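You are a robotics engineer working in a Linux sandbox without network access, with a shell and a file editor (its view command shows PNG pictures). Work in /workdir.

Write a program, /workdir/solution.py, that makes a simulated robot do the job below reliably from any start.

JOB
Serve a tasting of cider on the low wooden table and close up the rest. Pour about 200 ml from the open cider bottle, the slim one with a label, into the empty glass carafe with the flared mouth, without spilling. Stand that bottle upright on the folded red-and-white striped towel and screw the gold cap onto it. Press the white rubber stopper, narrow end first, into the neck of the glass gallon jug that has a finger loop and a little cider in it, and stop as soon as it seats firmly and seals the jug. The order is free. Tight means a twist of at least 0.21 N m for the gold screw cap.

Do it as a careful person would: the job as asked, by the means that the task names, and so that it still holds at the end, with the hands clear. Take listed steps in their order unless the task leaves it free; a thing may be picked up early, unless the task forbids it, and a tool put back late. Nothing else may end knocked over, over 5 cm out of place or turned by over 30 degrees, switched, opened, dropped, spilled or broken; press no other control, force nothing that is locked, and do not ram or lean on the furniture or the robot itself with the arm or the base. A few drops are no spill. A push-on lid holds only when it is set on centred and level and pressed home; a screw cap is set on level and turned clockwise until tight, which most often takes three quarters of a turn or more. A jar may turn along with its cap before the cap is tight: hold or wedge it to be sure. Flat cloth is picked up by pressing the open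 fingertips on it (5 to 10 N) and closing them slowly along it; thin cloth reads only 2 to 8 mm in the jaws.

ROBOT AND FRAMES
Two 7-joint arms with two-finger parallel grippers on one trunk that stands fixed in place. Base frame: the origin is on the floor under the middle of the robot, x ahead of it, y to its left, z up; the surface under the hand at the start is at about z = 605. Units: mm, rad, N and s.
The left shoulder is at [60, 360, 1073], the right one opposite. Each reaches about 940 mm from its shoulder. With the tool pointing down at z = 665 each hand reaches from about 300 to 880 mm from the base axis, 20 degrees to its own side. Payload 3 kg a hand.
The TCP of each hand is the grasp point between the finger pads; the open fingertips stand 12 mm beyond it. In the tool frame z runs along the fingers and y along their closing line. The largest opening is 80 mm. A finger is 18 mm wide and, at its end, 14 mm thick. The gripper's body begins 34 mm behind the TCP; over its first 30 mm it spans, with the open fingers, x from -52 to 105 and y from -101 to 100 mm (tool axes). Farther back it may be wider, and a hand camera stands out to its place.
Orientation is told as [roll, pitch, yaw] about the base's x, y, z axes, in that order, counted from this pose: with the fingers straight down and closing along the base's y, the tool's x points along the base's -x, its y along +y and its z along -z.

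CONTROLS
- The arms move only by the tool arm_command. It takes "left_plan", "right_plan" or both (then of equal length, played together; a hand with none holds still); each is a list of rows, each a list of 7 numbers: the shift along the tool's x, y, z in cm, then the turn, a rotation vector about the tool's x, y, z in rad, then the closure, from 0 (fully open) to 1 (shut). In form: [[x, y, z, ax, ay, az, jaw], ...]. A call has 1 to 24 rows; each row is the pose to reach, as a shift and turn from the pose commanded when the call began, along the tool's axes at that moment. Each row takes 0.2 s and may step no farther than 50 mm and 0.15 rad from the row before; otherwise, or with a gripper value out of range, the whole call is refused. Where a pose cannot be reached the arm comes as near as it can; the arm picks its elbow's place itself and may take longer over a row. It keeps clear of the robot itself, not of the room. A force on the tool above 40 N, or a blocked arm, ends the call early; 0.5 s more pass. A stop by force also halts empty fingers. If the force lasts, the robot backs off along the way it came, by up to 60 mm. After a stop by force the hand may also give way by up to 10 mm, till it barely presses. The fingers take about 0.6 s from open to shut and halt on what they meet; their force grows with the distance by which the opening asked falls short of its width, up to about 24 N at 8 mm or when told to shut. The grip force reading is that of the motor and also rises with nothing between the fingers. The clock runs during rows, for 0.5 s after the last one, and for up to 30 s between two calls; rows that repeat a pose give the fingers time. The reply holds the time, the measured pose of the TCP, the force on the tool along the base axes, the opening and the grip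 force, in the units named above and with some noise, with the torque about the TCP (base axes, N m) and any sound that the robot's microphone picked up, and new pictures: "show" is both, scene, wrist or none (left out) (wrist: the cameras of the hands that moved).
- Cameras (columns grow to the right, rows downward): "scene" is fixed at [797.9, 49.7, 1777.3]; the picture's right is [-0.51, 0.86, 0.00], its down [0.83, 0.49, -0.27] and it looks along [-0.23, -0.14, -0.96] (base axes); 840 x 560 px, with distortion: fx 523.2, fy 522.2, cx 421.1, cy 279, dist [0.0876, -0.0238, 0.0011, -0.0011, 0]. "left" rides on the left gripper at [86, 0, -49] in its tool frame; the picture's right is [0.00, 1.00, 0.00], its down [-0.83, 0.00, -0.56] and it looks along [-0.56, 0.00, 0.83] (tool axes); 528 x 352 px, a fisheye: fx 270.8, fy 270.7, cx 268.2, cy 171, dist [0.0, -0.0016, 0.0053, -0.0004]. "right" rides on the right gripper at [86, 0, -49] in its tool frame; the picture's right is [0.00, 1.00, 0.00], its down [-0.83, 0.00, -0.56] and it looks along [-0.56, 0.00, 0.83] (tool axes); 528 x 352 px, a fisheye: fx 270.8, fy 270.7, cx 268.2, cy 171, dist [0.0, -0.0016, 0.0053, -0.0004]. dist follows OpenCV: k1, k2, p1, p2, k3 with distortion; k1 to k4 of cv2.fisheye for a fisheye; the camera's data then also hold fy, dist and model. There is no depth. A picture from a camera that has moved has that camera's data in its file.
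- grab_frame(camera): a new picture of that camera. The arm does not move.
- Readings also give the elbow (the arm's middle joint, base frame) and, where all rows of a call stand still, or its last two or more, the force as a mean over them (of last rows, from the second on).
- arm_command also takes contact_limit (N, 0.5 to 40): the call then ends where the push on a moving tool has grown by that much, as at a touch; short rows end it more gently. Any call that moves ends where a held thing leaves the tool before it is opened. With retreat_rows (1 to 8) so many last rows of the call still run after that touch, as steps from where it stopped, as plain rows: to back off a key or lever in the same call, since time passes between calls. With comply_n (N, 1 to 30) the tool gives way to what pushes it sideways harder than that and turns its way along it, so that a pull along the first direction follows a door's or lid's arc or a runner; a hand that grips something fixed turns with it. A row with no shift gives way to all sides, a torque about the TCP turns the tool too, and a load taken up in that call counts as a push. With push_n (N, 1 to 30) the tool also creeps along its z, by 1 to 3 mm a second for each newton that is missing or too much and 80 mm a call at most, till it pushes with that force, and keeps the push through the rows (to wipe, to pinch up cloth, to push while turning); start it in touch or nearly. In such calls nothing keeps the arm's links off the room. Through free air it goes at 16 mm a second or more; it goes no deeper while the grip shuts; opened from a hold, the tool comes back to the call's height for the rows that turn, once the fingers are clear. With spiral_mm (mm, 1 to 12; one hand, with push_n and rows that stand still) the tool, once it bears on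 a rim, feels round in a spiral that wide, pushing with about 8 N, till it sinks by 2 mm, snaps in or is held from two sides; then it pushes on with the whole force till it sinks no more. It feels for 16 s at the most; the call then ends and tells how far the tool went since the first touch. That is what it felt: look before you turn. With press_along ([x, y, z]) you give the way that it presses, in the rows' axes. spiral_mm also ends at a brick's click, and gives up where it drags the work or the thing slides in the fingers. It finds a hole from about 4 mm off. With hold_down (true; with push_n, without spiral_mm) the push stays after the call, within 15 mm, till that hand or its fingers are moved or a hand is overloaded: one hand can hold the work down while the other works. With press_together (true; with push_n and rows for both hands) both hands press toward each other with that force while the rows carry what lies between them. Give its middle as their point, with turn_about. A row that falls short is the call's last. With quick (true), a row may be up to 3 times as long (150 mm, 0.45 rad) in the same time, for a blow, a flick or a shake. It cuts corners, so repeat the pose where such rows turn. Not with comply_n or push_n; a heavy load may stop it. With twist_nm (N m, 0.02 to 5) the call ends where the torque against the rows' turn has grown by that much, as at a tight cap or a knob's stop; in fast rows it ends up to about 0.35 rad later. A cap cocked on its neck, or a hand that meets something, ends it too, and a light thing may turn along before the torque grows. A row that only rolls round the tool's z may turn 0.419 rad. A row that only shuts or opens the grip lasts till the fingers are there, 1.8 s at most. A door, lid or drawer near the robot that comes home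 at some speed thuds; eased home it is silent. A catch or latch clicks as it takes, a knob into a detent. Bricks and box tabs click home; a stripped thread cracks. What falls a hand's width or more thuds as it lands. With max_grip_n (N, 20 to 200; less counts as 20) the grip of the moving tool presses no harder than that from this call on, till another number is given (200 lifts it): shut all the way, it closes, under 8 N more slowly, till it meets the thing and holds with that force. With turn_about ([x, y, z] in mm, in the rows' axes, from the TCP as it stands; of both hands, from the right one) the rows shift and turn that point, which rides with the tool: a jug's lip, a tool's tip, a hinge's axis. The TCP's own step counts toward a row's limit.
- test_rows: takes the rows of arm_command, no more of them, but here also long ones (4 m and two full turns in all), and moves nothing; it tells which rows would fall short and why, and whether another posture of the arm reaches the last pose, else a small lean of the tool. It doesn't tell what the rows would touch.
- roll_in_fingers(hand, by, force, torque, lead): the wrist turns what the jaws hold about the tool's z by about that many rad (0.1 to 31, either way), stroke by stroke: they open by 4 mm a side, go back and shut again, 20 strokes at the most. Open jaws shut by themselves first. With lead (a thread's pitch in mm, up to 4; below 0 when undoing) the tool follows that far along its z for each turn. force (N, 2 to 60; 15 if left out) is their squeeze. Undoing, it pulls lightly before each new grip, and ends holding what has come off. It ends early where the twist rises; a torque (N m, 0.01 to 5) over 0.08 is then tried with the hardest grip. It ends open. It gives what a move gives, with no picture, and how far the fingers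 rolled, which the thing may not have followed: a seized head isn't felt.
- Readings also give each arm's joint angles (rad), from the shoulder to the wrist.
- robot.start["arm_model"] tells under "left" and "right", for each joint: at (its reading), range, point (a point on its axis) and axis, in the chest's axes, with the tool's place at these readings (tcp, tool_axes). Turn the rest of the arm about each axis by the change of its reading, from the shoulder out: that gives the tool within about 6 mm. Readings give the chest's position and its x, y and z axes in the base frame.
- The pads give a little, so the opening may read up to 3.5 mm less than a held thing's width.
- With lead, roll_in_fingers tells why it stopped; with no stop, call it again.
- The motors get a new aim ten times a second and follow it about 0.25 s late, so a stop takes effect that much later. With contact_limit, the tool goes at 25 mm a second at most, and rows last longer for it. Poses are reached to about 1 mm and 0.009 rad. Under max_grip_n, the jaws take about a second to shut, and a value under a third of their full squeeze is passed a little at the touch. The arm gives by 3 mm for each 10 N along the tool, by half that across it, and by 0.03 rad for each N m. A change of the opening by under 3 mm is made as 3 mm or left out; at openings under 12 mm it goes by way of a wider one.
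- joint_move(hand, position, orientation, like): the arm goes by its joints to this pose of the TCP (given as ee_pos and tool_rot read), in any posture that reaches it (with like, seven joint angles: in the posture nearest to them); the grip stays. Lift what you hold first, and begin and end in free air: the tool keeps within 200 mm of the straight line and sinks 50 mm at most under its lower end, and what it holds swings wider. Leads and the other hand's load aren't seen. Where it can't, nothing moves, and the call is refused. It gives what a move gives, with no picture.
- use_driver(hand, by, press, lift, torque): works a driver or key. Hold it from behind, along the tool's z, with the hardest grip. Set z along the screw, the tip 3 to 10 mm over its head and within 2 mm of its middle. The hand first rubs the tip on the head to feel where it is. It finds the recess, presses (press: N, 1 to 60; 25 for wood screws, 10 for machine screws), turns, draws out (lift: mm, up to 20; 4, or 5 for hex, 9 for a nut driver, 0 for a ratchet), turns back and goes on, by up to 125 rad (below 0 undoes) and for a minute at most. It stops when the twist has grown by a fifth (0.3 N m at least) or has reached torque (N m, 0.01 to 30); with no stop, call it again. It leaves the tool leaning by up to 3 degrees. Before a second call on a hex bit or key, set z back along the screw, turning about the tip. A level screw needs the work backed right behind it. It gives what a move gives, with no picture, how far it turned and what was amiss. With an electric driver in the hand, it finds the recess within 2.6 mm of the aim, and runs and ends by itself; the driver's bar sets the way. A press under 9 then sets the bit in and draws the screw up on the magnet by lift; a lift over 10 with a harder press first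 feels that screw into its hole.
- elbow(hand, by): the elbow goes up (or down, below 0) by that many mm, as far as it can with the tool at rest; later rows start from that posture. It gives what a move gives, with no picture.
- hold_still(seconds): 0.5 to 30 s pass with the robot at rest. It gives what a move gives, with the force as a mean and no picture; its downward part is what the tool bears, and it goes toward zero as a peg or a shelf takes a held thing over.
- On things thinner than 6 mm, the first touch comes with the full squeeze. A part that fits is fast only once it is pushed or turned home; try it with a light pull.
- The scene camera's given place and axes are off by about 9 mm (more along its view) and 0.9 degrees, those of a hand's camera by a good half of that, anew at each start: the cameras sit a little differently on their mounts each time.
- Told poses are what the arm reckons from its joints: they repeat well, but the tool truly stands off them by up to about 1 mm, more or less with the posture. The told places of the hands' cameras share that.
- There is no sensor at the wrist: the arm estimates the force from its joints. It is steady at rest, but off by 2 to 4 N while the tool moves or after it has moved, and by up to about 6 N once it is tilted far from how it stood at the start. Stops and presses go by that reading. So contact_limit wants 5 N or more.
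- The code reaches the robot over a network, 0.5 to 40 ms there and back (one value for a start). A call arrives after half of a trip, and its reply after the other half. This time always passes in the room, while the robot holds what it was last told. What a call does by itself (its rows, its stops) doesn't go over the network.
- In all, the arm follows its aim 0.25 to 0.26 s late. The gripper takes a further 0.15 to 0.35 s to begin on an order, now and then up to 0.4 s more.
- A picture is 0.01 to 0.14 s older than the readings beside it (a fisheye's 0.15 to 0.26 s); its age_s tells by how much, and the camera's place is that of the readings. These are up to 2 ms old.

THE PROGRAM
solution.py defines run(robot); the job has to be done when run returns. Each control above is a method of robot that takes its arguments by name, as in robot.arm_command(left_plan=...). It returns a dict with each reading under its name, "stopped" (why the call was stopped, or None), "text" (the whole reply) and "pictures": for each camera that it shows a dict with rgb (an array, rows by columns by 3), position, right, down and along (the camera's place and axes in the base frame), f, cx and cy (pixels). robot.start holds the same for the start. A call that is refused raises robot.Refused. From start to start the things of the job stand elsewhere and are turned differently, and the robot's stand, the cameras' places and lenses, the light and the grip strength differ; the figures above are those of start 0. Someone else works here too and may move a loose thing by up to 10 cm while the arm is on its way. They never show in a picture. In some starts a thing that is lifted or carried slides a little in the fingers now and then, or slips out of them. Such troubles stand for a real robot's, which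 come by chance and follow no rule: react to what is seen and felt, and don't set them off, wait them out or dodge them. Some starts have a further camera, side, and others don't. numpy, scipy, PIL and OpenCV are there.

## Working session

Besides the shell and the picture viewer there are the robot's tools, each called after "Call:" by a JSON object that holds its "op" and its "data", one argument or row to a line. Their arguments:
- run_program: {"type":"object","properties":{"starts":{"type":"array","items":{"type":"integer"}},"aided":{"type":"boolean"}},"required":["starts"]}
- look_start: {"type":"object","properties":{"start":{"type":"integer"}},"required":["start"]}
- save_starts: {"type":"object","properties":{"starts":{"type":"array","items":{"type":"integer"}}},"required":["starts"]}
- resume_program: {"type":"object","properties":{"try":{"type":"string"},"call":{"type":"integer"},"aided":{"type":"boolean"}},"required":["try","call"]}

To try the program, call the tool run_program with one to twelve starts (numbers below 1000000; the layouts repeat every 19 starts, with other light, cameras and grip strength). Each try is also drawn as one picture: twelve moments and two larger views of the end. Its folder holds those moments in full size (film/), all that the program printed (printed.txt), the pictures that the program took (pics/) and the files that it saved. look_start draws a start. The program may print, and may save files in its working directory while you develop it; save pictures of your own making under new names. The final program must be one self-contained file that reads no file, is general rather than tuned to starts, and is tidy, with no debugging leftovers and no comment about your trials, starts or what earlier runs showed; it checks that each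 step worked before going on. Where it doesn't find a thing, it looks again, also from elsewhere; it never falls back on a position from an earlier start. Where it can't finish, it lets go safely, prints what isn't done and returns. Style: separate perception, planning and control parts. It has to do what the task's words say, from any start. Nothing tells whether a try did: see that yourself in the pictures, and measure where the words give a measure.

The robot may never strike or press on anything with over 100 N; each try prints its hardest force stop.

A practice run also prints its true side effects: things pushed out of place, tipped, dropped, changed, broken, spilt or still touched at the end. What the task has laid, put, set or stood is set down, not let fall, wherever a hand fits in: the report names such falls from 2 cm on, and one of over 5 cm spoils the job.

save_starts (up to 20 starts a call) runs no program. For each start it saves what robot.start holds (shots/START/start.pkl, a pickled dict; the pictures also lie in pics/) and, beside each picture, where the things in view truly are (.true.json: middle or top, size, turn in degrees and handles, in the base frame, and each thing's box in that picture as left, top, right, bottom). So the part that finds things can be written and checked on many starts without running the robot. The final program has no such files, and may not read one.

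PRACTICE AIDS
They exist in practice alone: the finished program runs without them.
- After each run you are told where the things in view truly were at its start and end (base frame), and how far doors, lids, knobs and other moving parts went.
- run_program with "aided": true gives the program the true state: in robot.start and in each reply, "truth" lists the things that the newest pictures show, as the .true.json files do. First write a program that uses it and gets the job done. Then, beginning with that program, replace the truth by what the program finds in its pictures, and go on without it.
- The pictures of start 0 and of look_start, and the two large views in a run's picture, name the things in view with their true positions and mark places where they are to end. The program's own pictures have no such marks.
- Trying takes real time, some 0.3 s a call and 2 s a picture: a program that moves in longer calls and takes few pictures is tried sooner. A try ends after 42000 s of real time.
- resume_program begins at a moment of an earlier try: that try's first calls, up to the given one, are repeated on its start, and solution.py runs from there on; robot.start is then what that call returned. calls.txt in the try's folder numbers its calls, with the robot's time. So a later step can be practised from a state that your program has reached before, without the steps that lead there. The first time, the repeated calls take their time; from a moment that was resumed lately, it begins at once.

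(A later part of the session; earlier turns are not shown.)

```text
[ 271.7 #195] set_on_mouth  cpu 1.1
[ 307.7 #196] roll_in_fingers screw_tight<cap_bottle STOP the twist at the wrist rose to the torque asked for HEARD None [558.4  89.3 734.8] [560.5  86.6 887.9] {'fingers rolled': 4.52, 'strokes': 5}
[ 309.3 #197] screw_tight  cpu 0.0
[ 309.3 #197] cap_bottle  cpu 2.8
[ 309.3 #198] TRUE cap [559.  87. 883.] -> [560.  88. 880.] tilt 0 [872.0, 888.0] tcp [558.  89. 735.] [560.  87. 888.] view<check_hold<regroup
[ 309.3 #198] take_bottle  cpu 0.0
[ 313.9 #202] plan_standing (7, array([25.33]), array([0.46])) cpu 0.1
[ 319.2 #205] TRUE cap [560.  88. 880.] -> [761. 174. 948.] tilt 0 [940.0, 956.0] tcp [761. 177. 802.] [ 557. -345. 1123.] view<check_hold<carry_bottle<stand_on_towel
[ 326.5 #209] arm_command glide<lower_bottle<stand_on_towel STOP stopped in row 8 (left hand): the force on the tool changed by as much as was asked; the c HEARD None [761.6 176.2 751.3] [ 557.4 -344.9 1123.3] {}
[ 326.5 #210] TRUE cap [761. 174. 948.] -> [762. 173. 897.] tilt 0 [889.0, 905.0] tcp [762. 176. 751.] [ 557. -345. 1123.] view<check_hold<lower_bottle<stand_on_towel
[ 326.5 #210] lower_bottle  cpu 0.0
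[ 338.3 #218] TRUE bottle [762. 174. 762.] -> [762. 175. 758.] tilt 0 [618.0, 898.0] tcp [ 557.  345. 1124.] [ 557. -345. 1124.] view<review<stand_on_towel
[ 338.3 #218] TRUE cap [762. 173. 897.] -> [762. 175. 893.] tilt 0 [885.0, 901.0] tcp [ 557.  345. 1124.] [ 557. -345. 1124.] view<review<stand_on_towel
[ 338.3 #219] confirm ('bottle', array([761.25, 173.25]), np.float64(0.82)) cpu 0.0
[ 338.3 #219] confirm ('towel', array([762., 168.]), np.float32(0.37)) cpu 0.0
[ 338.3 #219] stand_on_towel  cpu 0.7
[ 338.3 #219] empty_hands  cpu 0.0
[ 338.3 #219] END

start 108: the program ran to its end; ended at 353 s after 227 calls; force stops 0; side effects: none; picture: runs/019_start108/film.png
truly, at the start (base frame, mm): dry cider bottle middle [419.0, 205.0, 745.0], turned 73.0 degrees; carafe middle [578.0, 87.0, 730.0], turned 25.0 degrees; folded tea towel middle [702.0, 287.0, 613.0], turned -39.0 degrees; gallon jug with bung middle [547.0, -111.0, 757.0], turned -20.0 degrees; receiving carboy middle [917.0, -68.0, 819.0], turned -63.0 degrees
truly, at the end (base frame, mm): dry cider bottle middle [703.0, 286.0, 758.0], turned 103.0 degrees; carafe middle [578.0, 87.0, 730.0], turned 25.0 degrees; folded tea towel middle [702.0, 287.0, 612.0], turned -39.0 degrees; gallon jug with bung middle [547.0, -111.0, 757.0], turned -20.0 degrees; gold screw cap middle [703.0, 286.0, 893.0], turned 89.0 degrees; rubber bung middle [547.0, -111.0, 914.0], turned 79.0 degrees
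e_hold ('cap', True, 31.5, 23.1, array([401. ,  80.1, 620.1])) cpu 0.0
[ 255.8 #181] take_closure  cpu 0.6
[ 255.8 #182] TRUE hold cap [ 1.3 -0.2  7.4] tilt 0 z [654.0, 670.0]
[ 255.8 #182] closure_slide ('cap', array([ 0.5 ,  2.38, -1.34])) cpu 0.1
[ 259.3 #184] closure_slide ('cap', array([ 0.25,  1.62, -1.34])) cpu 0.1
[ 267.3 #191] crossed_bearings (array([468.76, 178.78]), np.float64(1.84)) cpu 0.0
[ 267.3 #192] closure_slide ('cap', array([-0.12,  4.62, -2.67])) cpu 0.1
[ 273.5 #197] arm_command glide<set_on_mouth<cap_bottle STOP stopped in row 11 (right hand): the force on the tool changed by as much as was asked; the HEARD None [468.8 179.9 735. ] [468.9 179.  902.1] {}
[ 291.2 #199] closure_slide ('cap', array([-0.12,  4.62, -2.34])) cpu 0.1
[ 291.2 #199] set_on_mouth  cpu 1.1
[ 296.3 #204] centre_on_cap  cpu 0.0
[ 323.4 #205] roll_in_fingers screw_tight<cap_bottle STOP the twist at the wrist rose to the torque asked for HEARD None [468.8 180.2 734.7] [469.4 177.  887.6] {'fingers rolled': 4.451, 'strokes': 4}
[ 324.9 #206] screw_tight  cpu 0.0
[ 324.9 #206] cap_bottle  cpu 2.9
[ 324.9 #207] TRUE cap [468. 173. 884.] -> [469. 178. 880.] tilt 0 [872.0, 888.0] tcp [469. 180. 735.] [470. 177. 888.] view<check_hold<regroup
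[ 324.9 #207] take_bottle  cpu 0.0
[ 329.8 #211] plan_standing (9, array([26.63]), array([0.49])) cpu 0.1
[ 335.1 #214] TRUE cap [469. 178. 880.] -> [701. 287. 947.] tilt 0 [939.0, 955.0] tcp [702. 288. 801.] [ 558. -346. 1124.] view<check_hold<carry_bottle<stand_on_towel
[ 342.4 #218] arm_command glide<lower_bottle<stand_on_towel STOP stopped in row 8 (left hand): the force on the tool changed by as much as was asked; the c HEARD None [702.9 287.9 751.1] [ 557.9 -345.8 1123.8] {}
[ 342.4 #219] TRUE cap [701. 287. 947.] -> [703. 286. 897.] tilt 0 [889.0, 905.0] tcp [703. 288. 751.] [ 558. -346. 1124.] view<check_hold<lower_bottle<stand_on_towel
[ 342.4 #219] lower_bottle  cpu 0.0
[ 352.7 #226] TRUE bottle [703. 286. 762.] -> [703. 286. 758.] tilt 0 [618.0, 898.0] tcp [ 558.  345. 1124.] [ 558. -346. 1124.] view<review<stand_on_towel
[ 352.7 #226] TRUE cap [703. 286. 897.] -> [703. 286. 893.] tilt 0 [885.0, 901.0] tcp [ 558.  345. 1124.] [ 558. -346. 1124.] view<review<stand_on_towel
[ 352.7 #227] confirm ('bottle', array([703.  , 285.25]), np.float64(0.99)) cpu 0.0
[ 352.7 #227] confirm ('towel', array([702., 284.]), np.float32(0.91)) cpu 0.0
[ 352.7 #227] stand_on_towel  cpu 0.9
[ 352.7 #227] empty_hands  cpu 0.0
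[ 352.7 #227] END

start 109: the program ran to its end; ended at 316 s after 211 calls; force stops 0; side effects: none; picture: runs/019_start109/film.png
truly, at the start (base frame, mm): dry cider bottle middle [429.0, 114.0, 745.0], turned -138.0 degrees; carafe middle [724.0, -47.0, 730.0], turned 137.0 degrees; folded tea towel middle [662.0, 164.0, 613.0], turned 176.0 degrees; gallon jug with bung middle [550.0, -264.0, 757.0], turned 84.0 degrees
truly, at the end (base frame, mm): dry cider bottle middle [663.0, 165.0, 758.0], turned -107.0 degrees; carafe middle [724.0, -47.0, 730.0], turned 137.0 degrees; folded tea towel middle [662.0, 164.0, 611.0], turned 176.0 degrees; gallon jug with bung middle [550.0, -264.0, 757.0], turned 84.0 degrees; rubber bung middle [550.0, -264.0, 914.0], turned 80.0 degrees; gold screw cap middle [663.0, 165.0, 893.0], turned 94.0 degrees
75,  0.67])) cpu 0.1
[ 244.2 #173] closure_slide ('cap', array([-0.63,  1.5 ,  1.34])) cpu 0.1
[ 252.4 #180] crossed_bearings (array([514.04,  86.57]), np.float64(1.92)) cpu 0.0
[ 252.4 #181] closure_slide ('cap', array([ 0.12,  1.25, -2.67])) cpu 0.1
[ 258.4 #186] arm_command glide<set_on_mouth<cap_bottle STOP stopped in row 10 (right hand): the force on the tool changed by as much as was asked; the HEARD None [515.2  89.2 735.7] [514.5  86.8 899. ] {}
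[ 261.7 #187] arm_command set_on_mouth<cap_bottle STOP stopped in row 5 (right hand): it sank and bears again, or is held from two sides; the com HEARD None [515.1  89.4 735.7] [514.5  87.3 889. ] {}
[ 261.7 #188] TRUE hold cap [ 1.4 -0.5  6. ] tilt 0 z [875.0, 891.0]
[ 261.7 #188] closure_slide ('cap', array([0.38, 0.75, 0.  ])) cpu 0.1
[ 261.7 #188] set_on_mouth  cpu 1.2
[ 288.4 #189] roll_in_fingers screw_tight<cap_bottle STOP the twist at the wrist rose to the torque asked for HEARD None [515.   89.4 735.7] [515.6  87.2 886.5] {'fingers rolled': 4.608, 'strokes': 4}
[ 289.9 #190] screw_tight  cpu 0.0
[ 289.9 #190] cap_bottle  cpu 2.9
[ 289.9 #191] TRUE cap [516.  87. 883.] -> [516.  87. 880.] tilt 0 [872.0, 888.0] tcp [515.  89. 736.] [516.  87. 886.] view<check_hold<regroup
[ 289.9 #191] take_bottle  cpu 0.0
[ 294.4 #195] plan_standing (9, array([22.35]), array([0.52])) cpu 0.0
[ 298.8 #198] TRUE cap [516.  87. 880.] -> [663. 166. 946.] tilt 0 [938.0, 954.0] tcp [663. 168. 801.] [ 557. -345. 1124.] view<check_hold<carry_bottle<stand_on_towel
[ 305.9 #202] arm_command glide<lower_bottle<stand_on_towel STOP stopped in row 7 (left hand): the force on the tool changed by as much as was asked; the c HEARD None [663.2 168.  752. ] [ 557.2 -345.3 1123.8] {}
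[ 305.9 #203] TRUE cap [663. 166. 946.] -> [663. 165. 897.] tilt 0 [889.0, 905.0] tcp [663. 168. 752.] [ 557. -345. 1124.] view<check_hold<lower_bottle<stand_on_towel
[ 305.9 #203] lower_bottle  cpu 0.0
[ 316.1 #210] TRUE bottle [663. 165. 762.] -> [663. 165. 758.] tilt 0 [618.0, 898.0] tcp [ 557.  346. 1124.] [ 557. -345. 1124.] view<review<stand_on_towel
[ 316.1 #210] TRUE cap [663. 165. 897.] -> [663. 165. 893.] tilt 0 [885.0, 901.0] tcp [ 557.  346. 1124.] [ 557. -345. 1124.] view<review<stand_on_towel
[ 316.1 #211] confirm ('bottle', array([662.75, 163.75]), np.float64(0.99)) cpu 0.0
[ 316.1 #211] confirm ('towel', array([662., 160.]), np.float32(0.67)) cpu 0.0
[ 316.1 #211] stand_on_towel  cpu 0.8
[ 316.1 #211] empty_hands  cpu 0.0
[ 316.1 #211] END

start 110: the program ran to its end; ended at 448 s after 288 calls; force stops 2, the hardest at 52 N; side effects: none; picture: runs/019_start110/film.png
truly, at the start (base frame, mm): dry cider bottle middle [583.0, 283.0, 745.0], turned -61.0 degrees; carafe middle [601.0, -10.0, 730.0], turned 4.0 degrees; folded tea towel middle [808.0, 172.0, 613.0], turned -35.0 degrees; gallon jug with bung middle [497.0, -324.0, 757.0], turned -104.0 degrees
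truly, at the end (base frame, mm): dry cider bottle middle [806.0, 170.0, 758.0], turned -21.0 degrees; carafe middle [601.0, -10.0, 730.0], turned 4.0 degrees; folded tea towel middle [808.0, 172.0, 611.0], turned -35.0 degrees; gallon jug with bung middle [497.0, -325.0, 757.0], turned -106.0 degrees; rubber bung middle [497.0, -325.0, 914.0], turned 66.0 degrees; gold screw cap middle [806.0, 170.0, 893.0], turned 130.0 degrees
e_hold ('cap', True, 32.0, 25.0, array([448.3,  28.1, 618.8])) cpu 0.0
[ 357.4 #242] take_closure  cpu 0.5
[ 357.4 #243] TRUE hold cap [-2.3 -0.   6. ] tilt 0 z [656.0, 672.0]
[ 357.4 #243] closure_slide ('cap', array([-2.75,  1.38,  1.34])) cpu 0.1
[ 360.9 #245] closure_slide ('cap', array([-2.5 ,  1.25,  0.67])) cpu 0.1
[ 368.8 #252] crossed_bearings (array([514.63, 132.16]), np.float64(1.93)) cpu 0.0
[ 368.8 #253] closure_slide ('cap', array([-3.  ,  1.38,  0.67])) cpu 0.1
[ 376.4 #258] arm_command glide<set_on_mouth<cap_bottle STOP stopped in row 8 (right hand): the force on the tool changed by as much as was asked; the  HEARD None [514.1 134.1 735. ] [516.2 129.9 889. ] {}
[ 376.4 #259] closure_slide ('cap', array([-2.75,  1.13,  0.  ])) cpu 0.1
[ 376.4 #259] set_on_mouth  cpu 1.2
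[ 380.8 #264] centre_on_cap  cpu 0.0
[ 416.9 #265] roll_in_fingers screw_tight<cap_bottle STOP the twist at the wrist rose to the torque asked for HEARD None [514.1 134.  735. ] [514.6 130.6 885.8] {'fingers rolled': 4.503, 'strokes': 5}
[ 418.6 #266] screw_tight  cpu 0.0
[ 418.6 #266] cap_bottle  cpu 2.8
[ 418.6 #267] TRUE cap [515. 131. 883.] -> [515. 131. 880.] tilt 0 [872.0, 888.0] tcp [514. 134. 735.] [515. 131. 886.] view<check_hold<regroup
[ 418.6 #267] take_bottle  cpu 0.0
[ 423.9 #271] plan_standing (6, array([27.59]), array([0.49])) cpu 0.1
[ 429.5 #274] TRUE cap [515. 131. 880.] -> [806. 169. 948.] tilt 0 [940.0, 956.0] tcp [804. 173. 802.] [ 558. -344. 1123.] view<check_hold<carry_bottle<stand_on_towel
[ 436.8 #278] arm_command glide<lower_bottle<stand_on_towel STOP stopped in row 8 (left hand): the force on the tool changed by as much as was asked; the c HEARD None [804.4 172.1 751.5] [ 557.8 -343.9 1122.9] {}
[ 436.8 #279] TRUE cap [806. 169. 948.] -> [806. 170. 897.] tilt 0 [889.0, 905.0] tcp [804. 172. 752.] [ 558. -344. 1123.] view<check_hold<lower_bottle<stand_on_towel
[ 436.8 #279] lower_bottle  cpu 0.0
[ 448.2 #287] TRUE bottle [806. 170. 762.] -> [806. 170. 758.] tilt 0 [618.0, 898.0] tcp [ 558.  345. 1124.] [ 558. -344. 1123.] view<review<stand_on_towel
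[ 448.2 #287] TRUE cap [806. 170. 897.] -> [806. 170. 893.] tilt 0 [885.0, 901.0] tcp [ 558.  345. 1124.] [ 558. -344. 1123.] view<review<stand_on_towel
[ 448.2 #288] confirm ('bottle', array([804.25, 169.75]), np.float64(0.84)) cpu 0.0
[ 448.2 #288] confirm ('towel', array([806., 172.]), np.float32(0.75)) cpu 0.0
[ 448.2 #288] stand_on_towel  cpu 0.9
[ 448.2 #288] empty_hands  cpu 0.0
[ 448.2 #288] END

start 111: the program ran to its end; ended at 348 s after 240 calls; force stops 0; side effects: none; picture: runs/019_start111/film.png
truly, at the start (base frame, mm): dry cider bottle middle [573.0, 240.0, 745.0], turned 146.0 degrees; carafe middle [566.0, -33.0, 730.0], turned -166.0 degrees; folded tea towel middle [754.0, 259.0, 613.0], turned -105.0 degrees; gallon jug with bung middle [656.0, -215.0, 757.0], turned 163.0 degrees
truly, at the end (base frame, mm): dry cider bottle middle [754.0, 256.0, 758.0], turned -162.0 degrees; carafe middle [566.0, -33.0, 730.0], turned -166.0 degrees; folded tea towel middle [754.0, 259.0, 612.0], turned -105.0 degrees; gallon jug with bung middle [656.0, -215.0, 757.0], turned 163.0 degrees; rubber bung middle [656.0, -215.0, 914.0], turned 89.0 degrees; gold screw cap middle [754.0, 256.0, 893.0], turned 85.0 degrees
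0 z [655.0, 671.0]
[ 272.6 #196] closure_slide ('cap', array([0.38, 0.75, 1.34])) cpu 0.1
[ 276.0 #198] closure_slide ('cap', array([0.87, 0.25, 1.34])) cpu 0.1
[ 285.3 #206] crossed_bearings (array([561.56, 132.09]), np.float64(1.58)) cpu 0.0
[ 285.3 #207] closure_slide ('cap', array([ 0.25,  1.13, -0.67])) cpu 0.1
[ 291.5 #212] arm_command glide<set_on_mouth<cap_bottle STOP stopped in row 11 (right hand): the force on the tool changed by as much as was asked; the HEARD None [559.9 134.4 734.7] [561.8 132.3 899.4] {}
[ 296.7 #213] arm_command set_on_mouth<cap_bottle STOP stopped in row 5 (right hand): it sank and bears again, or is held from two sides; the com HEARD None [560.  134.4 734.7] [560.9 130.2 889.6] {}
[ 296.7 #214] closure_slide ('cap', array([ 0.  ,  1.13, -0.67])) cpu 0.1
[ 296.7 #214] set_on_mouth  cpu 1.1
[ 315.0 #215] roll_in_fingers screw_tight<cap_bottle STOP the twist at the wrist rose to the torque asked for HEARD None [559.9 134.2 734.7] [561.3 130.8 886.8] {'fingers rolled': 4.712, 'strokes': 3}
[ 316.5 #216] screw_tight  cpu 0.0
[ 316.5 #216] cap_bottle  cpu 2.9
[ 316.5 #217] TRUE cap [561. 131. 883.] -> [561. 131. 880.] tilt 0 [872.0, 888.0] tcp [560. 134. 735.] [561. 131. 887.] view<check_hold<regroup
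[ 316.5 #217] take_bottle  cpu 0.0
[ 324.5 #223] plan_standing (7, array([25.78]), array([0.65])) cpu 0.0
[ 329.6 #226] TRUE cap [561. 131. 880.] -> [754. 257. 947.] tilt 0 [939.0, 955.0] tcp [750. 260. 802.] [ 557. -345. 1123.] view<check_hold<carry_bottle<stand_on_towel
[ 336.8 #230] arm_command glide<lower_bottle<stand_on_towel STOP stopped in row 8 (left hand): the force on the tool changed by as much as was asked; the c HEARD None [751.8 259.6 751.4] [ 557.4 -344.7 1123.2] {}
[ 336.8 #231] TRUE cap [754. 257. 947.] -> [755. 257. 897.] tilt 0 [889.0, 905.0] tcp [752. 260. 751.] [ 557. -345. 1123.] view<check_hold<lower_bottle<stand_on_towel
[ 336.8 #231] lower_bottle  cpu 0.0
[ 348.3 #239] TRUE bottle [754. 257. 762.] -> [754. 256. 758.] tilt 0 [618.0, 898.0] tcp [ 557.  345. 1124.] [ 557. -345. 1123.] view<review<stand_on_towel
[ 348.3 #239] TRUE cap [755. 257. 897.] -> [754. 256. 893.] tilt 0 [885.0, 901.0] tcp [ 557.  345. 1124.] [ 557. -345. 1123.] view<review<stand_on_towel
[ 348.3 #240] confirm ('bottle', array([754.  , 256.25]), np.float64(1.01)) cpu 0.0
[ 348.3 #240] confirm ('towel', array([750., 252.]), np.float32(0.71)) cpu 0.0
[ 348.3 #240] stand_on_towel  cpu 0.8
[ 348.3 #240] empty_hands  cpu 0.0
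[ 348.3 #240] END

start 112: the program ran to its end; ended at 332 s after 216 calls; force stops 0; side effects: none; picture: runs/019_start112/film.png
truly, at the start (base frame, mm): dry cider bottle middle [352.0, 158.0, 745.0], turned -62.0 degrees; carafe middle [512.0, 45.0, 730.0], turned -144.0 degrees; folded tea towel middle [712.0, 236.0, 613.0], turned 88.0 degrees; gallon jug with bung middle [558.0, -287.0, 757.0], turned -65.0 degrees
truly, at the end (base frame, mm): dry cider bottle middle [710.0, 234.0, 757.0], turned -12.0 degrees; carafe middle [512.0, 45.0, 730.0], turned -144.0 degrees; folded tea towel middle [712.0, 236.0, 611.0], turned 88.0 degrees; gallon jug with bung middle [558.0, -287.0, 757.0], turned -65.0 degrees; rubber bung middle [558.0, -287.0, 914.0], turned 50.0 degrees; gold screw cap middle [710.0, 234.0, 893.0], turned 161.0 degrees
[655.0, 671.0]
[ 250.3 #174] closure_slide ('cap', array([-0.75,  2.12, -1.34])) cpu 0.1
[ 253.8 #176] closure_slide ('cap', array([-1.  ,  1.88, -1.34])) cpu 0.1
[ 263.6 #184] crossed_bearings (array([514.44, 179.22]), np.float64(1.94)) cpu 0.0
[ 263.6 #185] closure_slide ('cap', array([-0.25,  1.38,  0.67])) cpu 0.1
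[ 269.5 #190] arm_command glide<set_on_mouth<cap_bottle STOP stopped in row 9 (right hand): the force on the tool changed by as much as was asked; the  HEARD None [514.3 179.8 736.1] [515.  179.9 899.7] {}
[ 274.6 #191] arm_command set_on_mouth<cap_bottle STOP stopped in row 5 (right hand): it sank and bears again, or is held from two sides; the com HEARD None [514.3 180.  736.1] [514.5 177.2 889.9] {}
[ 274.6 #192] closure_slide ('cap', array([-0.87,  1.62,  0.  ])) cpu 0.1
[ 274.6 #192] set_on_mouth  cpu 1.1
[ 302.6 #193] roll_in_fingers screw_tight<cap_bottle STOP the twist at the wrist rose to the torque asked for HEARD None [514.4 179.8 736.1] [515.2 176.5 887. ] {'fingers rolled': 4.643, 'strokes': 4}
[ 304.2 #194] screw_tight  cpu 0.0
[ 304.2 #194] cap_bottle  cpu 2.8
[ 304.2 #195] TRUE cap [515. 177. 883.] -> [515. 177. 880.] tilt 0 [872.0, 888.0] tcp [514. 180. 736.] [515. 176. 887.] view<check_hold<regroup
[ 304.2 #195] take_bottle  cpu 0.0
[ 309.9 #200] plan_standing (8, array([24.61]), array([0.49])) cpu 0.0
[ 314.8 #203] TRUE cap [515. 177. 880.] -> [709. 233. 946.] tilt 0 [938.0, 954.0] tcp [709. 236. 802.] [ 558. -345. 1124.] view<check_hold<carry_bottle<stand_on_towel
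[ 321.9 #207] arm_command glide<lower_bottle<stand_on_towel STOP stopped in row 7 (left hand): the force on the tool changed by as much as was asked; the c HEARD None [710.7 236.6 752.9] [ 557.5 -344.9 1123.9] {}
[ 321.9 #208] TRUE cap [709. 233. 946.] -> [710. 233. 897.] tilt 0 [889.0, 905.0] tcp [711. 237. 753.] [ 558. -345. 1124.] view<check_hold<lower_bottle<stand_on_towel
[ 321.9 #208] lower_bottle  cpu 0.0
[ 332.4 #215] TRUE bottle [711. 234. 762.] -> [710. 234. 757.] tilt 0 [617.0, 897.0] tcp [ 558.  345. 1124.] [ 557. -345. 1124.] view<review<stand_on_towel
[ 332.4 #215] TRUE cap [710. 233. 897.] -> [710. 234. 893.] tilt 0 [885.0, 901.0] tcp [ 558.  345. 1124.] [ 557. -345. 1124.] view<review<stand_on_towel
[ 332.4 #216] confirm ('bottle', array([710.5, 233. ]), np.float64(0.86)) cpu 0.0
[ 332.4 #216] confirm ('towel', array([710., 232.]), np.float32(0.47)) cpu 0.0
[ 332.4 #216] stand_on_towel  cpu 0.8
[ 332.4 #216] empty_hands  cpu 0.0
[ 332.4 #216] END

start 113: the program ran to its end; ended at 330 s after 213 calls; force stops 0; side effects: none; picture: runs/019_start113/film.png
truly, at the start (base frame, mm): dry cider bottle middle [560.0, 209.0, 745.0], turned -3.0 degrees; carafe middle [627.0, 10.0, 730.0], turned 13.0 degrees; folded tea towel middle [762.0, 210.0, 613.0], turned 133.0 degrees; gallon jug with bung middle [626.0, -306.0, 757.0], turned 130.0 degrees
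truly, at the end (base frame, mm): dry cider bottle middle [762.0, 211.0, 757.0], turned 16.0 degrees; carafe middle [627.0, 10.0, 730.0], turned 13.0 degrees; folded tea towel middle [762.0, 210.0, 611.0], turned 133.0 degrees; gallon jug with bung middle [626.0, -306.0, 757.0], turned 130.0 degrees; rubber bung middle [626.0, -306.0, 914.0], turned 50.0 degrees; gold screw cap middle [762.0, 211.0, 893.0], turned 75.0 degrees
655.0, 671.0]
[ 247.7 #174] closure_slide ('cap', array([-0.62,  1.13,  0.67])) cpu 0.1
[ 251.2 #176] closure_slide ('cap', array([-0.37,  0.88,  0.  ])) cpu 0.1
[ 259.7 #183] crossed_bearings (array([561.28, 129.21]), np.float64(1.6)) cpu 0.0
[ 259.7 #184] closure_slide ('cap', array([-1.38,  1.88,  0.  ])) cpu 0.1
[ 264.4 #187] arm_command glide<set_on_mouth<cap_bottle STOP stopped in row 11 (right hand): the force on the tool changed by as much as was asked; the HEARD None [556.6 134.2 735.2] [561.6 130.3 899.7] {}
[ 270.8 #188] arm_command set_on_mouth<cap_bottle STOP stopped in row 5 (right hand): it sank and bears again, or is held from two sides; the com HEARD None [556.6 134.3 735.2] [558.  131.9 889.7] {}
[ 270.8 #189] closure_slide ('cap', array([-1.88,  2.12, -0.67])) cpu 0.1
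[ 270.8 #189] set_on_mouth  cpu 1.2
[ 300.0 #190] roll_in_fingers screw_tight<cap_bottle STOP the twist at the wrist rose to the torque asked for HEARD None [556.7 134.1 735.1] [557.6 132.8 886.7] {'fingers rolled': 4.695, 'strokes': 4}
[ 301.5 #191] screw_tight  cpu 0.0
[ 301.5 #191] cap_bottle  cpu 2.9
[ 301.5 #192] TRUE cap [558. 133. 883.] -> [558. 133. 880.] tilt 0 [872.0, 888.0] tcp [557. 134. 735.] [558. 133. 887.] view<check_hold<regroup
[ 301.5 #192] take_bottle  cpu 0.0
[ 307.0 #197] plan_standing (7, array([25.28]), array([0.46])) cpu 0.1
[ 312.0 #200] TRUE cap [558. 133. 880.] -> [762. 210. 947.] tilt 0 [939.0, 955.0] tcp [760. 212. 802.] [ 558. -345. 1124.] view<check_hold<carry_bottle<stand_on_towel
[ 319.2 #204] arm_command glide<lower_bottle<stand_on_towel STOP stopped in row 8 (left hand): the force on the tool changed by as much as was asked; the c HEARD None [761.8 212.6 752.2] [ 557.4 -345.3 1123.6] {}
[ 319.2 #205] TRUE cap [762. 210. 947.] -> [763. 210. 897.] tilt 0 [889.0, 905.0] tcp [762. 213. 752.] [ 557. -345. 1124.] view<check_hold<lower_bottle<stand_on_towel
[ 319.2 #205] lower_bottle  cpu 0.0
[ 329.8 #212] TRUE bottle [762. 211. 762.] -> [762. 211. 757.] tilt 0 [617.0, 897.0] tcp [ 557.  345. 1124.] [ 557. -345. 1124.] view<review<stand_on_towel
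[ 329.8 #212] TRUE cap [763. 210. 897.] -> [762. 211. 893.] tilt 0 [885.0, 901.0] tcp [ 557.  345. 1124.] [ 557. -345. 1124.] view<review<stand_on_towel
[ 329.8 #213] confirm ('bottle', array([763.5 , 210.25]), np.float64(0.94)) cpu 0.0
[ 329.8 #213] confirm ('towel', array([762., 208.]), np.float32(0.94)) cpu 0.0
[ 329.8 #213] stand_on_towel  cpu 0.8
[ 329.8 #213] empty_hands  cpu 0.0
[ 329.8 #213] END

start 114: the program ran to its end; ended at 339 s after 216 calls; force stops 0; side effects: none; picture: runs/019_start114/film.png
truly, at the start (base frame, mm): dry cider bottle middle [743.0, 27.0, 745.0], turned 164.0 degrees; carafe middle [627.0, -2.0, 730.0], turned 90.0 degrees; folded tea towel middle [810.0, 210.0, 613.0], turned -137.0 degrees; gallon jug with bung middle [466.0, -342.0, 757.0], turned 36.0 degrees
truly, at the end (base frame, mm): dry cider bottle middle [805.0, 206.0, 758.0], turned -175.0 degrees; carafe middle [627.0, -2.0, 730.0], turned 90.0 degrees; folded tea towel middle [810.0, 210.0, 611.0], turned -138.0 degrees; gallon jug with bung middle [466.0, -342.0, 757.0], turned 36.0 degrees; rubber bung middle [466.0, -342.0, 914.0], turned 80.0 degrees; gold screw cap middle [805.0, 206.0, 893.0], turned 102.0 degrees
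 np.float32(1.02)) cpu 0.0
[ 244.1 #173] take_hold ('cap', True, 31.9, 20.3, array([449.8,  29.9, 619.5])) cpu 0.0
[ 245.8 #174] take_closure  cpu 0.7
[ 245.8 #175] TRUE hold cap [0.2 0.1 6.8] tilt 0 z [655.0, 671.0]
[ 245.8 #175] closure_slide ('cap', array([-1.5 ,  2.88,  0.  ])) cpu 0.1
[ 249.2 #177] closure_slide ('cap', array([-1.5 ,  3.12, -1.34])) cpu 0.1
[ 257.5 #184] crossed_bearings (array([556.19, 131.77]), np.float64(1.67)) cpu 0.0
[ 257.5 #185] closure_slide ('cap', array([-0.75,  2.12,  0.  ])) cpu 0.1
[ 263.3 #190] arm_command glide<set_on_mouth<cap_bottle STOP stopped in row 10 (right hand): the force on the tool changed by as much as was asked; the HEARD None [557.3 133.8 736.2] [557.  131.5 900. ] {}
[ 281.1 #192] closure_slide ('cap', array([0.12, 1.  , 0.67])) cpu 0.1
[ 281.1 #192] set_on_mouth  cpu 1.1
[ 308.4 #193] roll_in_fingers screw_tight<cap_bottle STOP the twist at the wrist rose to the torque asked for HEARD None [557.8 133.8 736.6] [559.9 126.9 886.2] {'fingers rolled': 4.695, 'strokes': 4}
[ 309.9 #194] screw_tight  cpu 0.0
[ 309.9 #194] cap_bottle  cpu 2.9
[ 309.9 #195] TRUE cap [563. 129. 884.] -> [558. 131. 880.] tilt 0 [872.0, 888.0] tcp [558. 134. 737.] [560. 127. 886.] view<check_hold<regroup
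[ 309.9 #195] take_bottle  cpu 0.0
[ 315.4 #199] plan_standing (6, array([26.63]), array([0.5])) cpu 0.0
[ 320.8 #202] TRUE cap [558. 131. 880.] -> [805. 206. 945.] tilt 0 [937.0, 953.0] tcp [804. 208. 802.] [ 558. -344. 1124.] view<check_hold<carry_bottle<stand_on_towel
[ 327.7 #206] arm_command glide<lower_bottle<stand_on_towel STOP stopped in row 7 (left hand): the force on the tool changed by as much as was asked; the c HEARD None [804.6 208.  753.4] [ 557.8 -344.4 1123.7] {}
[ 327.7 #207] TRUE cap [805. 206. 945.] -> [806. 206. 897.] tilt 0 [889.0, 905.0] tcp [805. 208. 753.] [ 558. -344. 1124.] view<check_hold<lower_bottle<stand_on_towel
[ 327.7 #207] lower_bottle  cpu 0.0
[ 339.4 #215] TRUE bottle [805. 206. 762.] -> [805. 206. 758.] tilt 0 [618.0, 898.0] tcp [ 557.  345. 1123.] [ 558. -344. 1124.] view<review<stand_on_towel
[ 339.4 #215] TRUE cap [806. 206. 897.] -> [805. 206. 893.] tilt 0 [885.0, 901.0] tcp [ 557.  345. 1123.] [ 558. -344. 1124.] view<review<stand_on_towel
[ 339.4 #216] confirm ('bottle', array([805.  , 206.25]), np.float64(1.01)) cpu 0.0
[ 339.4 #216] confirm ('towel', array([810., 208.]), np.float32(0.57)) cpu 0.0
[ 339.4 #216] stand_on_towel  cpu 0.8
[ 339.4 #216] empty_hands  cpu 0.0
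[ 339.4 #216] END

start 115: the program ran to its end; ended at 610 s after 418 calls; force stops 2, the hardest at 90 N; side effects: jug bung was pushed out of place; spare towel was pushed out of place; jug bung is still touched; picture: runs/019_start115/film.png
truly, at the start (base frame, mm): dry cider bottle middle [569.0, -49.0, 745.0], turned -141.0 degrees; carafe middle [734.0, -54.0, 730.0], turned -167.0 degrees; folded tea towel middle [737.0, 258.0, 613.0], turned 96.0 degrees; gallon jug with bung middle [441.0, -334.0, 757.0], turned 56.0 degrees
truly, at the end (base frame, mm): dry cider bottle middle [779.0, 295.0, 758.0], turned -91.0 degrees; carafe middle [734.0, -54.0, 730.0], turned -167.0 degrees; folded tea towel middle [786.0, 290.0, 611.0], turned 106.0 degrees; gallon jug with bung middle [247.0, -348.0, 720.0], turned 21.0 degrees; gold screw cap middle [779.0, 295.0, 893.0], turned 123.0 degrees
] [ 557. -345. 1124.] view<check_hold<lower_bottle<stand_on_towel
[ 532.5 #357] lower_bottle  cpu 0.0
[ 543.8 #364] TRUE bottle [733. 255. 759.] -> [732. 258. 758.] tilt 0 [618.0, 898.0] tcp [ 557.  346. 1123.] [ 557. -345. 1124.] view<review<stand_on_towel
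[ 543.8 #364] TRUE cap [734. 253. 894.] -> [732. 258. 893.] tilt 0 [885.0, 901.0] tcp [ 557.  346. 1123.] [ 557. -345. 1124.] view<review<stand_on_towel
[ 543.8 #365] seems_moved towel cpu 0.1
[ 543.8 #365] !! stand_on_towel the towel did not stay in place
Starting afresh: the towel did not stay in place.
[ 543.8 #365] plan_lookout (180, np.float64(45.64319246859226)) cpu 0.2
[ 551.0 #370] plan_lookout (141, np.float64(136.718570580102)) cpu 0.2
[ 557.9 #376] locate ('towel', array([782., 292.])) cpu 0.5
[ 565.7 #381] plan_standing (56, array([19.]), array([0.49])) cpu 0.6
[ 571.6 #387] confirm ('bottle', array([729.5 , 257.25]), np.float64(0.7)) cpu 0.0
[ 575.4 #391] confirm ('bottle', array([730., 257.]), np.float64(0.81)) cpu 0.0
[ 578.6 #395] confirm ('bottle', array([731.75, 257.75]), np.float64(0.72)) cpu 0.0
[ 584.9 #398] take_hold ('bottle', True, 72.4, 34.0, array([730.9, 262. , 751.6])) cpu 0.0
[ 584.9 #399] TRUE hold bottle [-6.4 -0.5  4. ] tilt 0 z [618.0, 898.0]
[ 584.9 #399] take_bottle  cpu 2.3
[ 585.9 #401] plan_standing (7, array([17.74]), array([0.53])) cpu 0.1
[ 590.2 #404] TRUE cap [732. 258. 893.] -> [783. 293. 944.] tilt 1 [935.0, 952.0] tcp [779. 295. 802.] [ 558. -344. 1124.] view<check_hold<carry_bottle<stand_on_towel
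[ 597.5 #408] arm_command glide<lower_bottle<stand_on_towel STOP stopped in row 8 (left hand): the force on the tool changed by as much as was asked; the c HEARD None [778.3 295.5 753.2] [ 557.6 -344.  1123.5] {}
[ 597.5 #409] TRUE cap [783. 293. 944.] -> [781. 292. 896.] tilt 1 [888.0, 904.0] tcp [778. 296. 753.] [ 558. -344. 1124.] view<check_hold<lower_bottle<stand_on_towel
[ 597.5 #409] lower_bottle  cpu 0.0
[ 609.8 #417] TRUE bottle [781. 293. 760.] -> [779. 295. 758.] tilt 0 [618.0, 898.0] tcp [ 557.  346. 1124.] [ 557. -344. 1124.] view<review<stand_on_towel
[ 609.8 #417] TRUE cap [781. 292. 896.] -> [779. 295. 893.] tilt 0 [885.0, 901.0] tcp [ 557.  346. 1124.] [ 557. -344. 1124.] view<review<stand_on_towel
[ 609.8 #418] confirm ('bottle', array([778.75, 293.5 ]), np.float64(1.01)) cpu 0.0
[ 609.8 #418] confirm ('towel', array([786., 284.]), np.float32(0.52)) cpu 0.0
[ 609.8 #418] stand_on_towel  cpu 3.4
[ 609.8 #418] empty_hands  cpu 0.0
[ 609.8 #418] END
```

```bash
cd /workdir && cat runs/019_start106/printed.txt | cut -c1-250 | sed -n 1,200p | grep -v plan_lookout | head -110
```

```text
[   7.3 #4] TRUE bottle None -> [436. 132. 745.] tilt 0 [605.0, 885.0] tcp [ 580.  324. 1091.] [ 400. -480. 1150.] view<settled_view<sweep<survey
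[   7.3 #4] TRUE carafe None -> [557. -63. 730.] tilt 0 [605.0, 855.0] tcp [ 580.  324. 1091.] [ 400. -480. 1150.] view<settled_view<sweep<survey
[   7.3 #4] TRUE towel None -> [715. 235. 613.] tilt 0 [605.0, 622.0] tcp [ 580.  324. 1091.] [ 400. -480. 1150.] view<settled_view<sweep<survey
[   7.3 #4] TRUE jug None -> [ 503. -257.  757.] tilt 0 [605.0, 910.0] tcp [ 580.  324. 1091.] [ 400. -480. 1150.] view<settled_view<sweep<survey
[  37.0 #23] TRUE carboy None -> [ 917. -119.  819.] tilt 0 [605.0, 1033.0] tcp [ 400.  480. 1148.] [ 590. -107. 1055.] view<settled_view<sweep<survey
[  52.6 #33] survey {'carboy': [917.8, -118.2], 'jug': [504.5, -255.8], 'carafe': [557.5, -62.8], 'bottle': [436.5, 131.8], 'towel': [714.0, 232.0], 'stopper': [380.0, -132.5], 'cap': [400.0, 30.0]} cpu 23.7
[  81.5 #40] TRUE stopper None -> [ 380. -130.  622.] tilt 0 [605.0, 638.0] tcp [ 557.  345. 1124.] [ 380. -133. 1000.] view<review<take_closure<stopper_jug
[  81.5 #40] TRUE cap None -> [400.  30. 613.] tilt 0 [605.0, 621.0] tcp [ 557.  345. 1124.] [ 380. -133. 1000.] view<review<take_closure<stopper_jug
[  85.0 #44] confirm ('stopper', array([ 382. , -135.5]), np.float32(1.02)) cpu 0.0
[  88.2 #47] confirm ('stopper', array([ 387.  , -138.64]), np.float32(1.02)) cpu 0.0
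[  93.6 #50] take_hold ('stopper', True, 39.1, 29.8, array([ 379.6, -129.7,  632.9])) cpu 0.0
[  95.3 #51] take_closure  cpu 0.7
[  95.3 #52] TRUE hold stopper [-0.4  0.5 10.7] tilt 0 z [655.0, 688.0]
[  95.3 #52] closure_slide ('stopper', array([-1.63,  1.38,  2.67])) cpu 0.2
[  98.7 #54] closure_slide ('stopper', array([-1.38,  1.38,  2.67])) cpu 0.1
[ 112.5 #64] crossed_bearings (array([ 503.68, -257.91]), np.float64(1.23)) cpu 0.0
[ 112.5 #65] closure_slide ('stopper', array([ 0.  ,  1.38, -1.34])) cpu 0.1
[ 120.9 #71] arm_command glide<set_on_mouth<stopper_jug STOP stopped in row 7 (right hand): the force on the tool changed by as much as was asked; the  HEARD None [ 557.3  344.9 1123.8] [ 503.2 -257.4  925.8] {}
[ 120.9 #72] closure_slide ('stopper', array([-0.75,  1.88, -1.34])) cpu 0.1
[ 120.9 #72] set_on_mouth  cpu 1.3
[ 129.4 #77] arm_command glide<press_stopper<stopper_jug STOP stopped in row 14 (right hand): the force on the tool changed by as much as was asked; the HEARD None [ 557.3  344.9 1123.8] [ 504.  -256.9  944. ] {}
[ 135.3 #85] arm_command press_stopper<stopper_jug STOP  HEARD snap [ 556.8  345.1 1124. ] [ 503.7 -256.8  942.7] {}
[ 137.8 #87] stopper_jug  cpu 2.1
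[ 140.7 #89] plan_pour (45, array([12.65]), array([0.49])) cpu 0.7
[ 146.8 #95] confirm ('bottle', array([435.25, 130.  ]), np.float64(0.73)) cpu 0.0
[ 150.9 #99] confirm ('bottle', array([435.5 , 131.75]), np.float64(0.94)) cpu 0.0
[ 154.1 #103] confirm ('bottle', array([435.  , 131.25]), np.float64(0.94)) cpu 0.0
[ 160.4 #106] take_hold ('bottle', True, 72.5, 30.0, array([437.3, 134.6, 734.7])) cpu 0.0
[ 160.4 #107] TRUE hold bottle [-10.3   0.2   2.9] tilt 0 z [605.0, 885.0]
[ 160.4 #107] take_bottle  cpu 2.2
[ 160.4 #107] plan_pour (6, array([12.65]), array([0.49])) cpu 0.2
[ 171.4 #112] confirm ('carafe', array([557. , -62.5]), np.float64(0.72)) cpu 0.0
[ 171.4 #113] bottle_slide 0.0 cpu 0.0
[ 177.4 #118] confirm ('carafe', array([558.25, -64.5 ]), np.float64(0.76)) cpu 0.0
[ 177.4 #119] bottle_slide 0.0 cpu 0.0
[ 183.2 #122] confirm ('carafe', array([559.  , -66.75]), np.float64(0.72)) cpu 0.0
[ 183.2 #123] bottle_slide 0.0 cpu 0.0
[ 186.1 #126] confirm ('carafe', array([560.75, -68.5 ]), np.float64(0.67)) cpu 0.0
[ 186.1 #127] bottle_slide 0.0 cpu 0.0
[ 186.1 #127] cider_in_carafe (0.0, np.float64(63.8)) cpu 0.0
[ 203.5 #136] cider_in_carafe (0.0, np.float64(63.9)) cpu 0.0
The carafe holds about 200 ml.
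[ 207.4 #138] serve  cpu 7.1
[ 207.4 #139] take_bottle  cpu 0.0
[ 213.5 #144] plan_standing (62, array([17.34]), array([0.46])) cpu 0.4
[ 223.7 #148] arm_command glide<lower_bottle<stand_for_capping<cap_bottle STOP stopped in row 7 (left hand): the force on the tool changed by as much as was asked; the c HEARD None [512.8 134.1 735.8] [ 557.5 -345.4 1124. ] {}
[ 223.7 #149] lower_bottle  cpu 0.0
[ 226.8 #151] take_hold ('bottle', True, 72.1, 29.7, array([512.4, 135. , 736.1])) cpu 0.0
[ 226.8 #152] stand_for_capping  cpu 1.1
[ 235.2 #159] confirm ('cap', array([402.,  32.]), np.float32(1.0)) cpu 0.0
[ 238.3 #162] confirm ('cap', array([402.5 ,  32.25]), np.float32(1.02)) cpu 0.0
[ 245.2 #167] take_hold ('cap', True, 31.3, 29.3, array([399.3,  30.1, 619.4])) cpu 0.0
[ 246.9 #168] take_closure  cpu 0.6
[ 246.9 #169] TRUE hold cap [-0.9 -0.2  6.6] tilt 0 z [655.0, 671.0]
[ 246.9 #169] closure_slide ('cap', array([-0.62,  1.13,  0.67])) cpu 0.1
[ 250.4 #171] closure_slide ('cap', array([-1.25,  2.62, -2.01])) cpu 0.1
[ 258.8 #178] crossed_bearings (array([516.06, 133.27]), np.float64(1.61)) cpu 0.0
[ 258.8 #179] closure_slide ('cap', array([-1.5 ,  3.63, -2.01])) cpu 0.1
[ 265.2 #184] arm_command glide<set_on_mouth<cap_bottle STOP stopped in row 12 (right hand): the force on the tool changed by as much as was asked; the HEARD None [512.4 135.  736.1] [515.6 133.1 901.2] {}
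[ 270.7 #185] arm_command set_on_mouth<cap_bottle STOP stopped in row 5 (right hand): it sank and bears again, or is held from two sides; the com HEARD None [512.5 135.1 736.1] [514.6 132.2 891.6] {}
[ 270.7 #186] closure_slide ('cap', array([-1.75,  3.63, -2.67])) cpu 0.1
[ 270.7 #186] set_on_mouth  cpu 1.1
[ 272.9 #188] centre_on_cap  cpu 0.0
[ 302.1 #189] roll_in_fingers screw_tight<cap_bottle STOP the twist at the wrist rose to the torque asked for HEARD None [512.3 135.2 736.1] [514.2 131.6 886.6] {'fingers rolled': 4.904, 'strokes': 4}
[ 303.6 #190] screw_tight  cpu 0.0
[ 303.6 #190] cap_bottle  cpu 2.9
[ 303.6 #191] TRUE cap [514. 132. 883.] -> [514. 132. 880.] tilt 0 [872.0, 888.0] tcp [512. 135. 736.] [514. 132. 887.] view<check_hold<regroup
[ 303.6 #191] take_bottle  cpu 0.0
[ 310.3 #196] plan_standing (8, array([25.43]), array([0.47])) cpu 0.1
[ 315.4 #199] TRUE hold bottle [-7.4  0.2  3.2] tilt 0 z [668.0, 949.0]
[ 315.4 #199] TRUE cap [514. 132. 880.] -> [714. 232. 944.] tilt 0 [935.0, 952.0] tcp [714. 236. 801.] [ 558. -344. 1124.] view<check_hold<carry_bottle<stand_on_towel
[ 322.5 #203] arm_command glide<lower_bottle<stand_on_towel STOP stopped in row 7 (left hand): the force on the tool changed by as much as was asked; the c HEARD None [714.4 235.9 753.9] [ 557.5 -344.2 1123.9] {}
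[ 322.5 #204] TRUE cap [714. 232. 944.] -> [715. 233. 897.] tilt 0 [889.0, 905.0] tcp [714. 236. 754.] [ 558. -344. 1124.] view<check_hold<lower_bottle<stand_on_towel
[ 322.5 #204] lower_bottle  cpu 0.0
[ 333.2 #211] TRUE bottle [714. 233. 762.] -> [ 555.  337. 1118.] tilt 89 [1065.0, 1170.0] tcp [ 557.  346. 1120.] [ 558. -344. 1124.] view<review<stand_on_towel
[ 333.2 #211] TRUE cap [715. 233. 897.] -> [ 582.  205. 1121.] tilt 89 [1101.0, 1140.0] tcp [ 557.  346. 1120.] [ 558. -344. 1124.] view<review<stand_on_towel
[ 333.2 #212] !! confirm the bottle is not where it was
[ 333.2 #212] !! stand_on_towel the bottle is not where it was
Starting afresh: the bottle is not where it was.
[ 340.3 #216] joint_move swing<enter<look_at<locate<regroup STOP  HEARD crash, thud, thud [ 556.9  345.2 1123.8] [ 671.2   49.9 1078. ] {}
[ 344.5 #220] TRUE bottle [ 555.  337. 1118.] -> [  8069. -16214. -59999.] tilt 90 [-60049.0, -59949.0] tcp [ 557.  345. 1124.] [ 452.  168. 1008.] view<settled_view<locate<regroup
[ 378.9 #243] !! locate the bottle was not found
Starting afresh: the bottle was not found.
[ 381.8 #246] !! confirm the bottle is not where it was
[ 381.8 #246] !! stand_on_towel the bottle is not where it was
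Starting afresh: the bottle is not where it was.
[ 416.5 #273] !! locate the bottle was not found
Starting afresh: the bottle was not found.
[ 419.4 #276] !! confirm the bottle is not where it was
[ 419.4 #276] !! stand_on_towel the bottle is not where it was
Starting afresh: the bottle is not where it was.
[ 461.3 #306] !! locate the bottle was not found
Starting afresh: the bottle was not found.
Not done: standing the bottle on the towel, as the bottle was not found.
[ 461.3 #306] empty_hands  cpu 0.0
[ 461.3 #306] empty_hands  cpu 0.0
[ 467.4 #308] END
```

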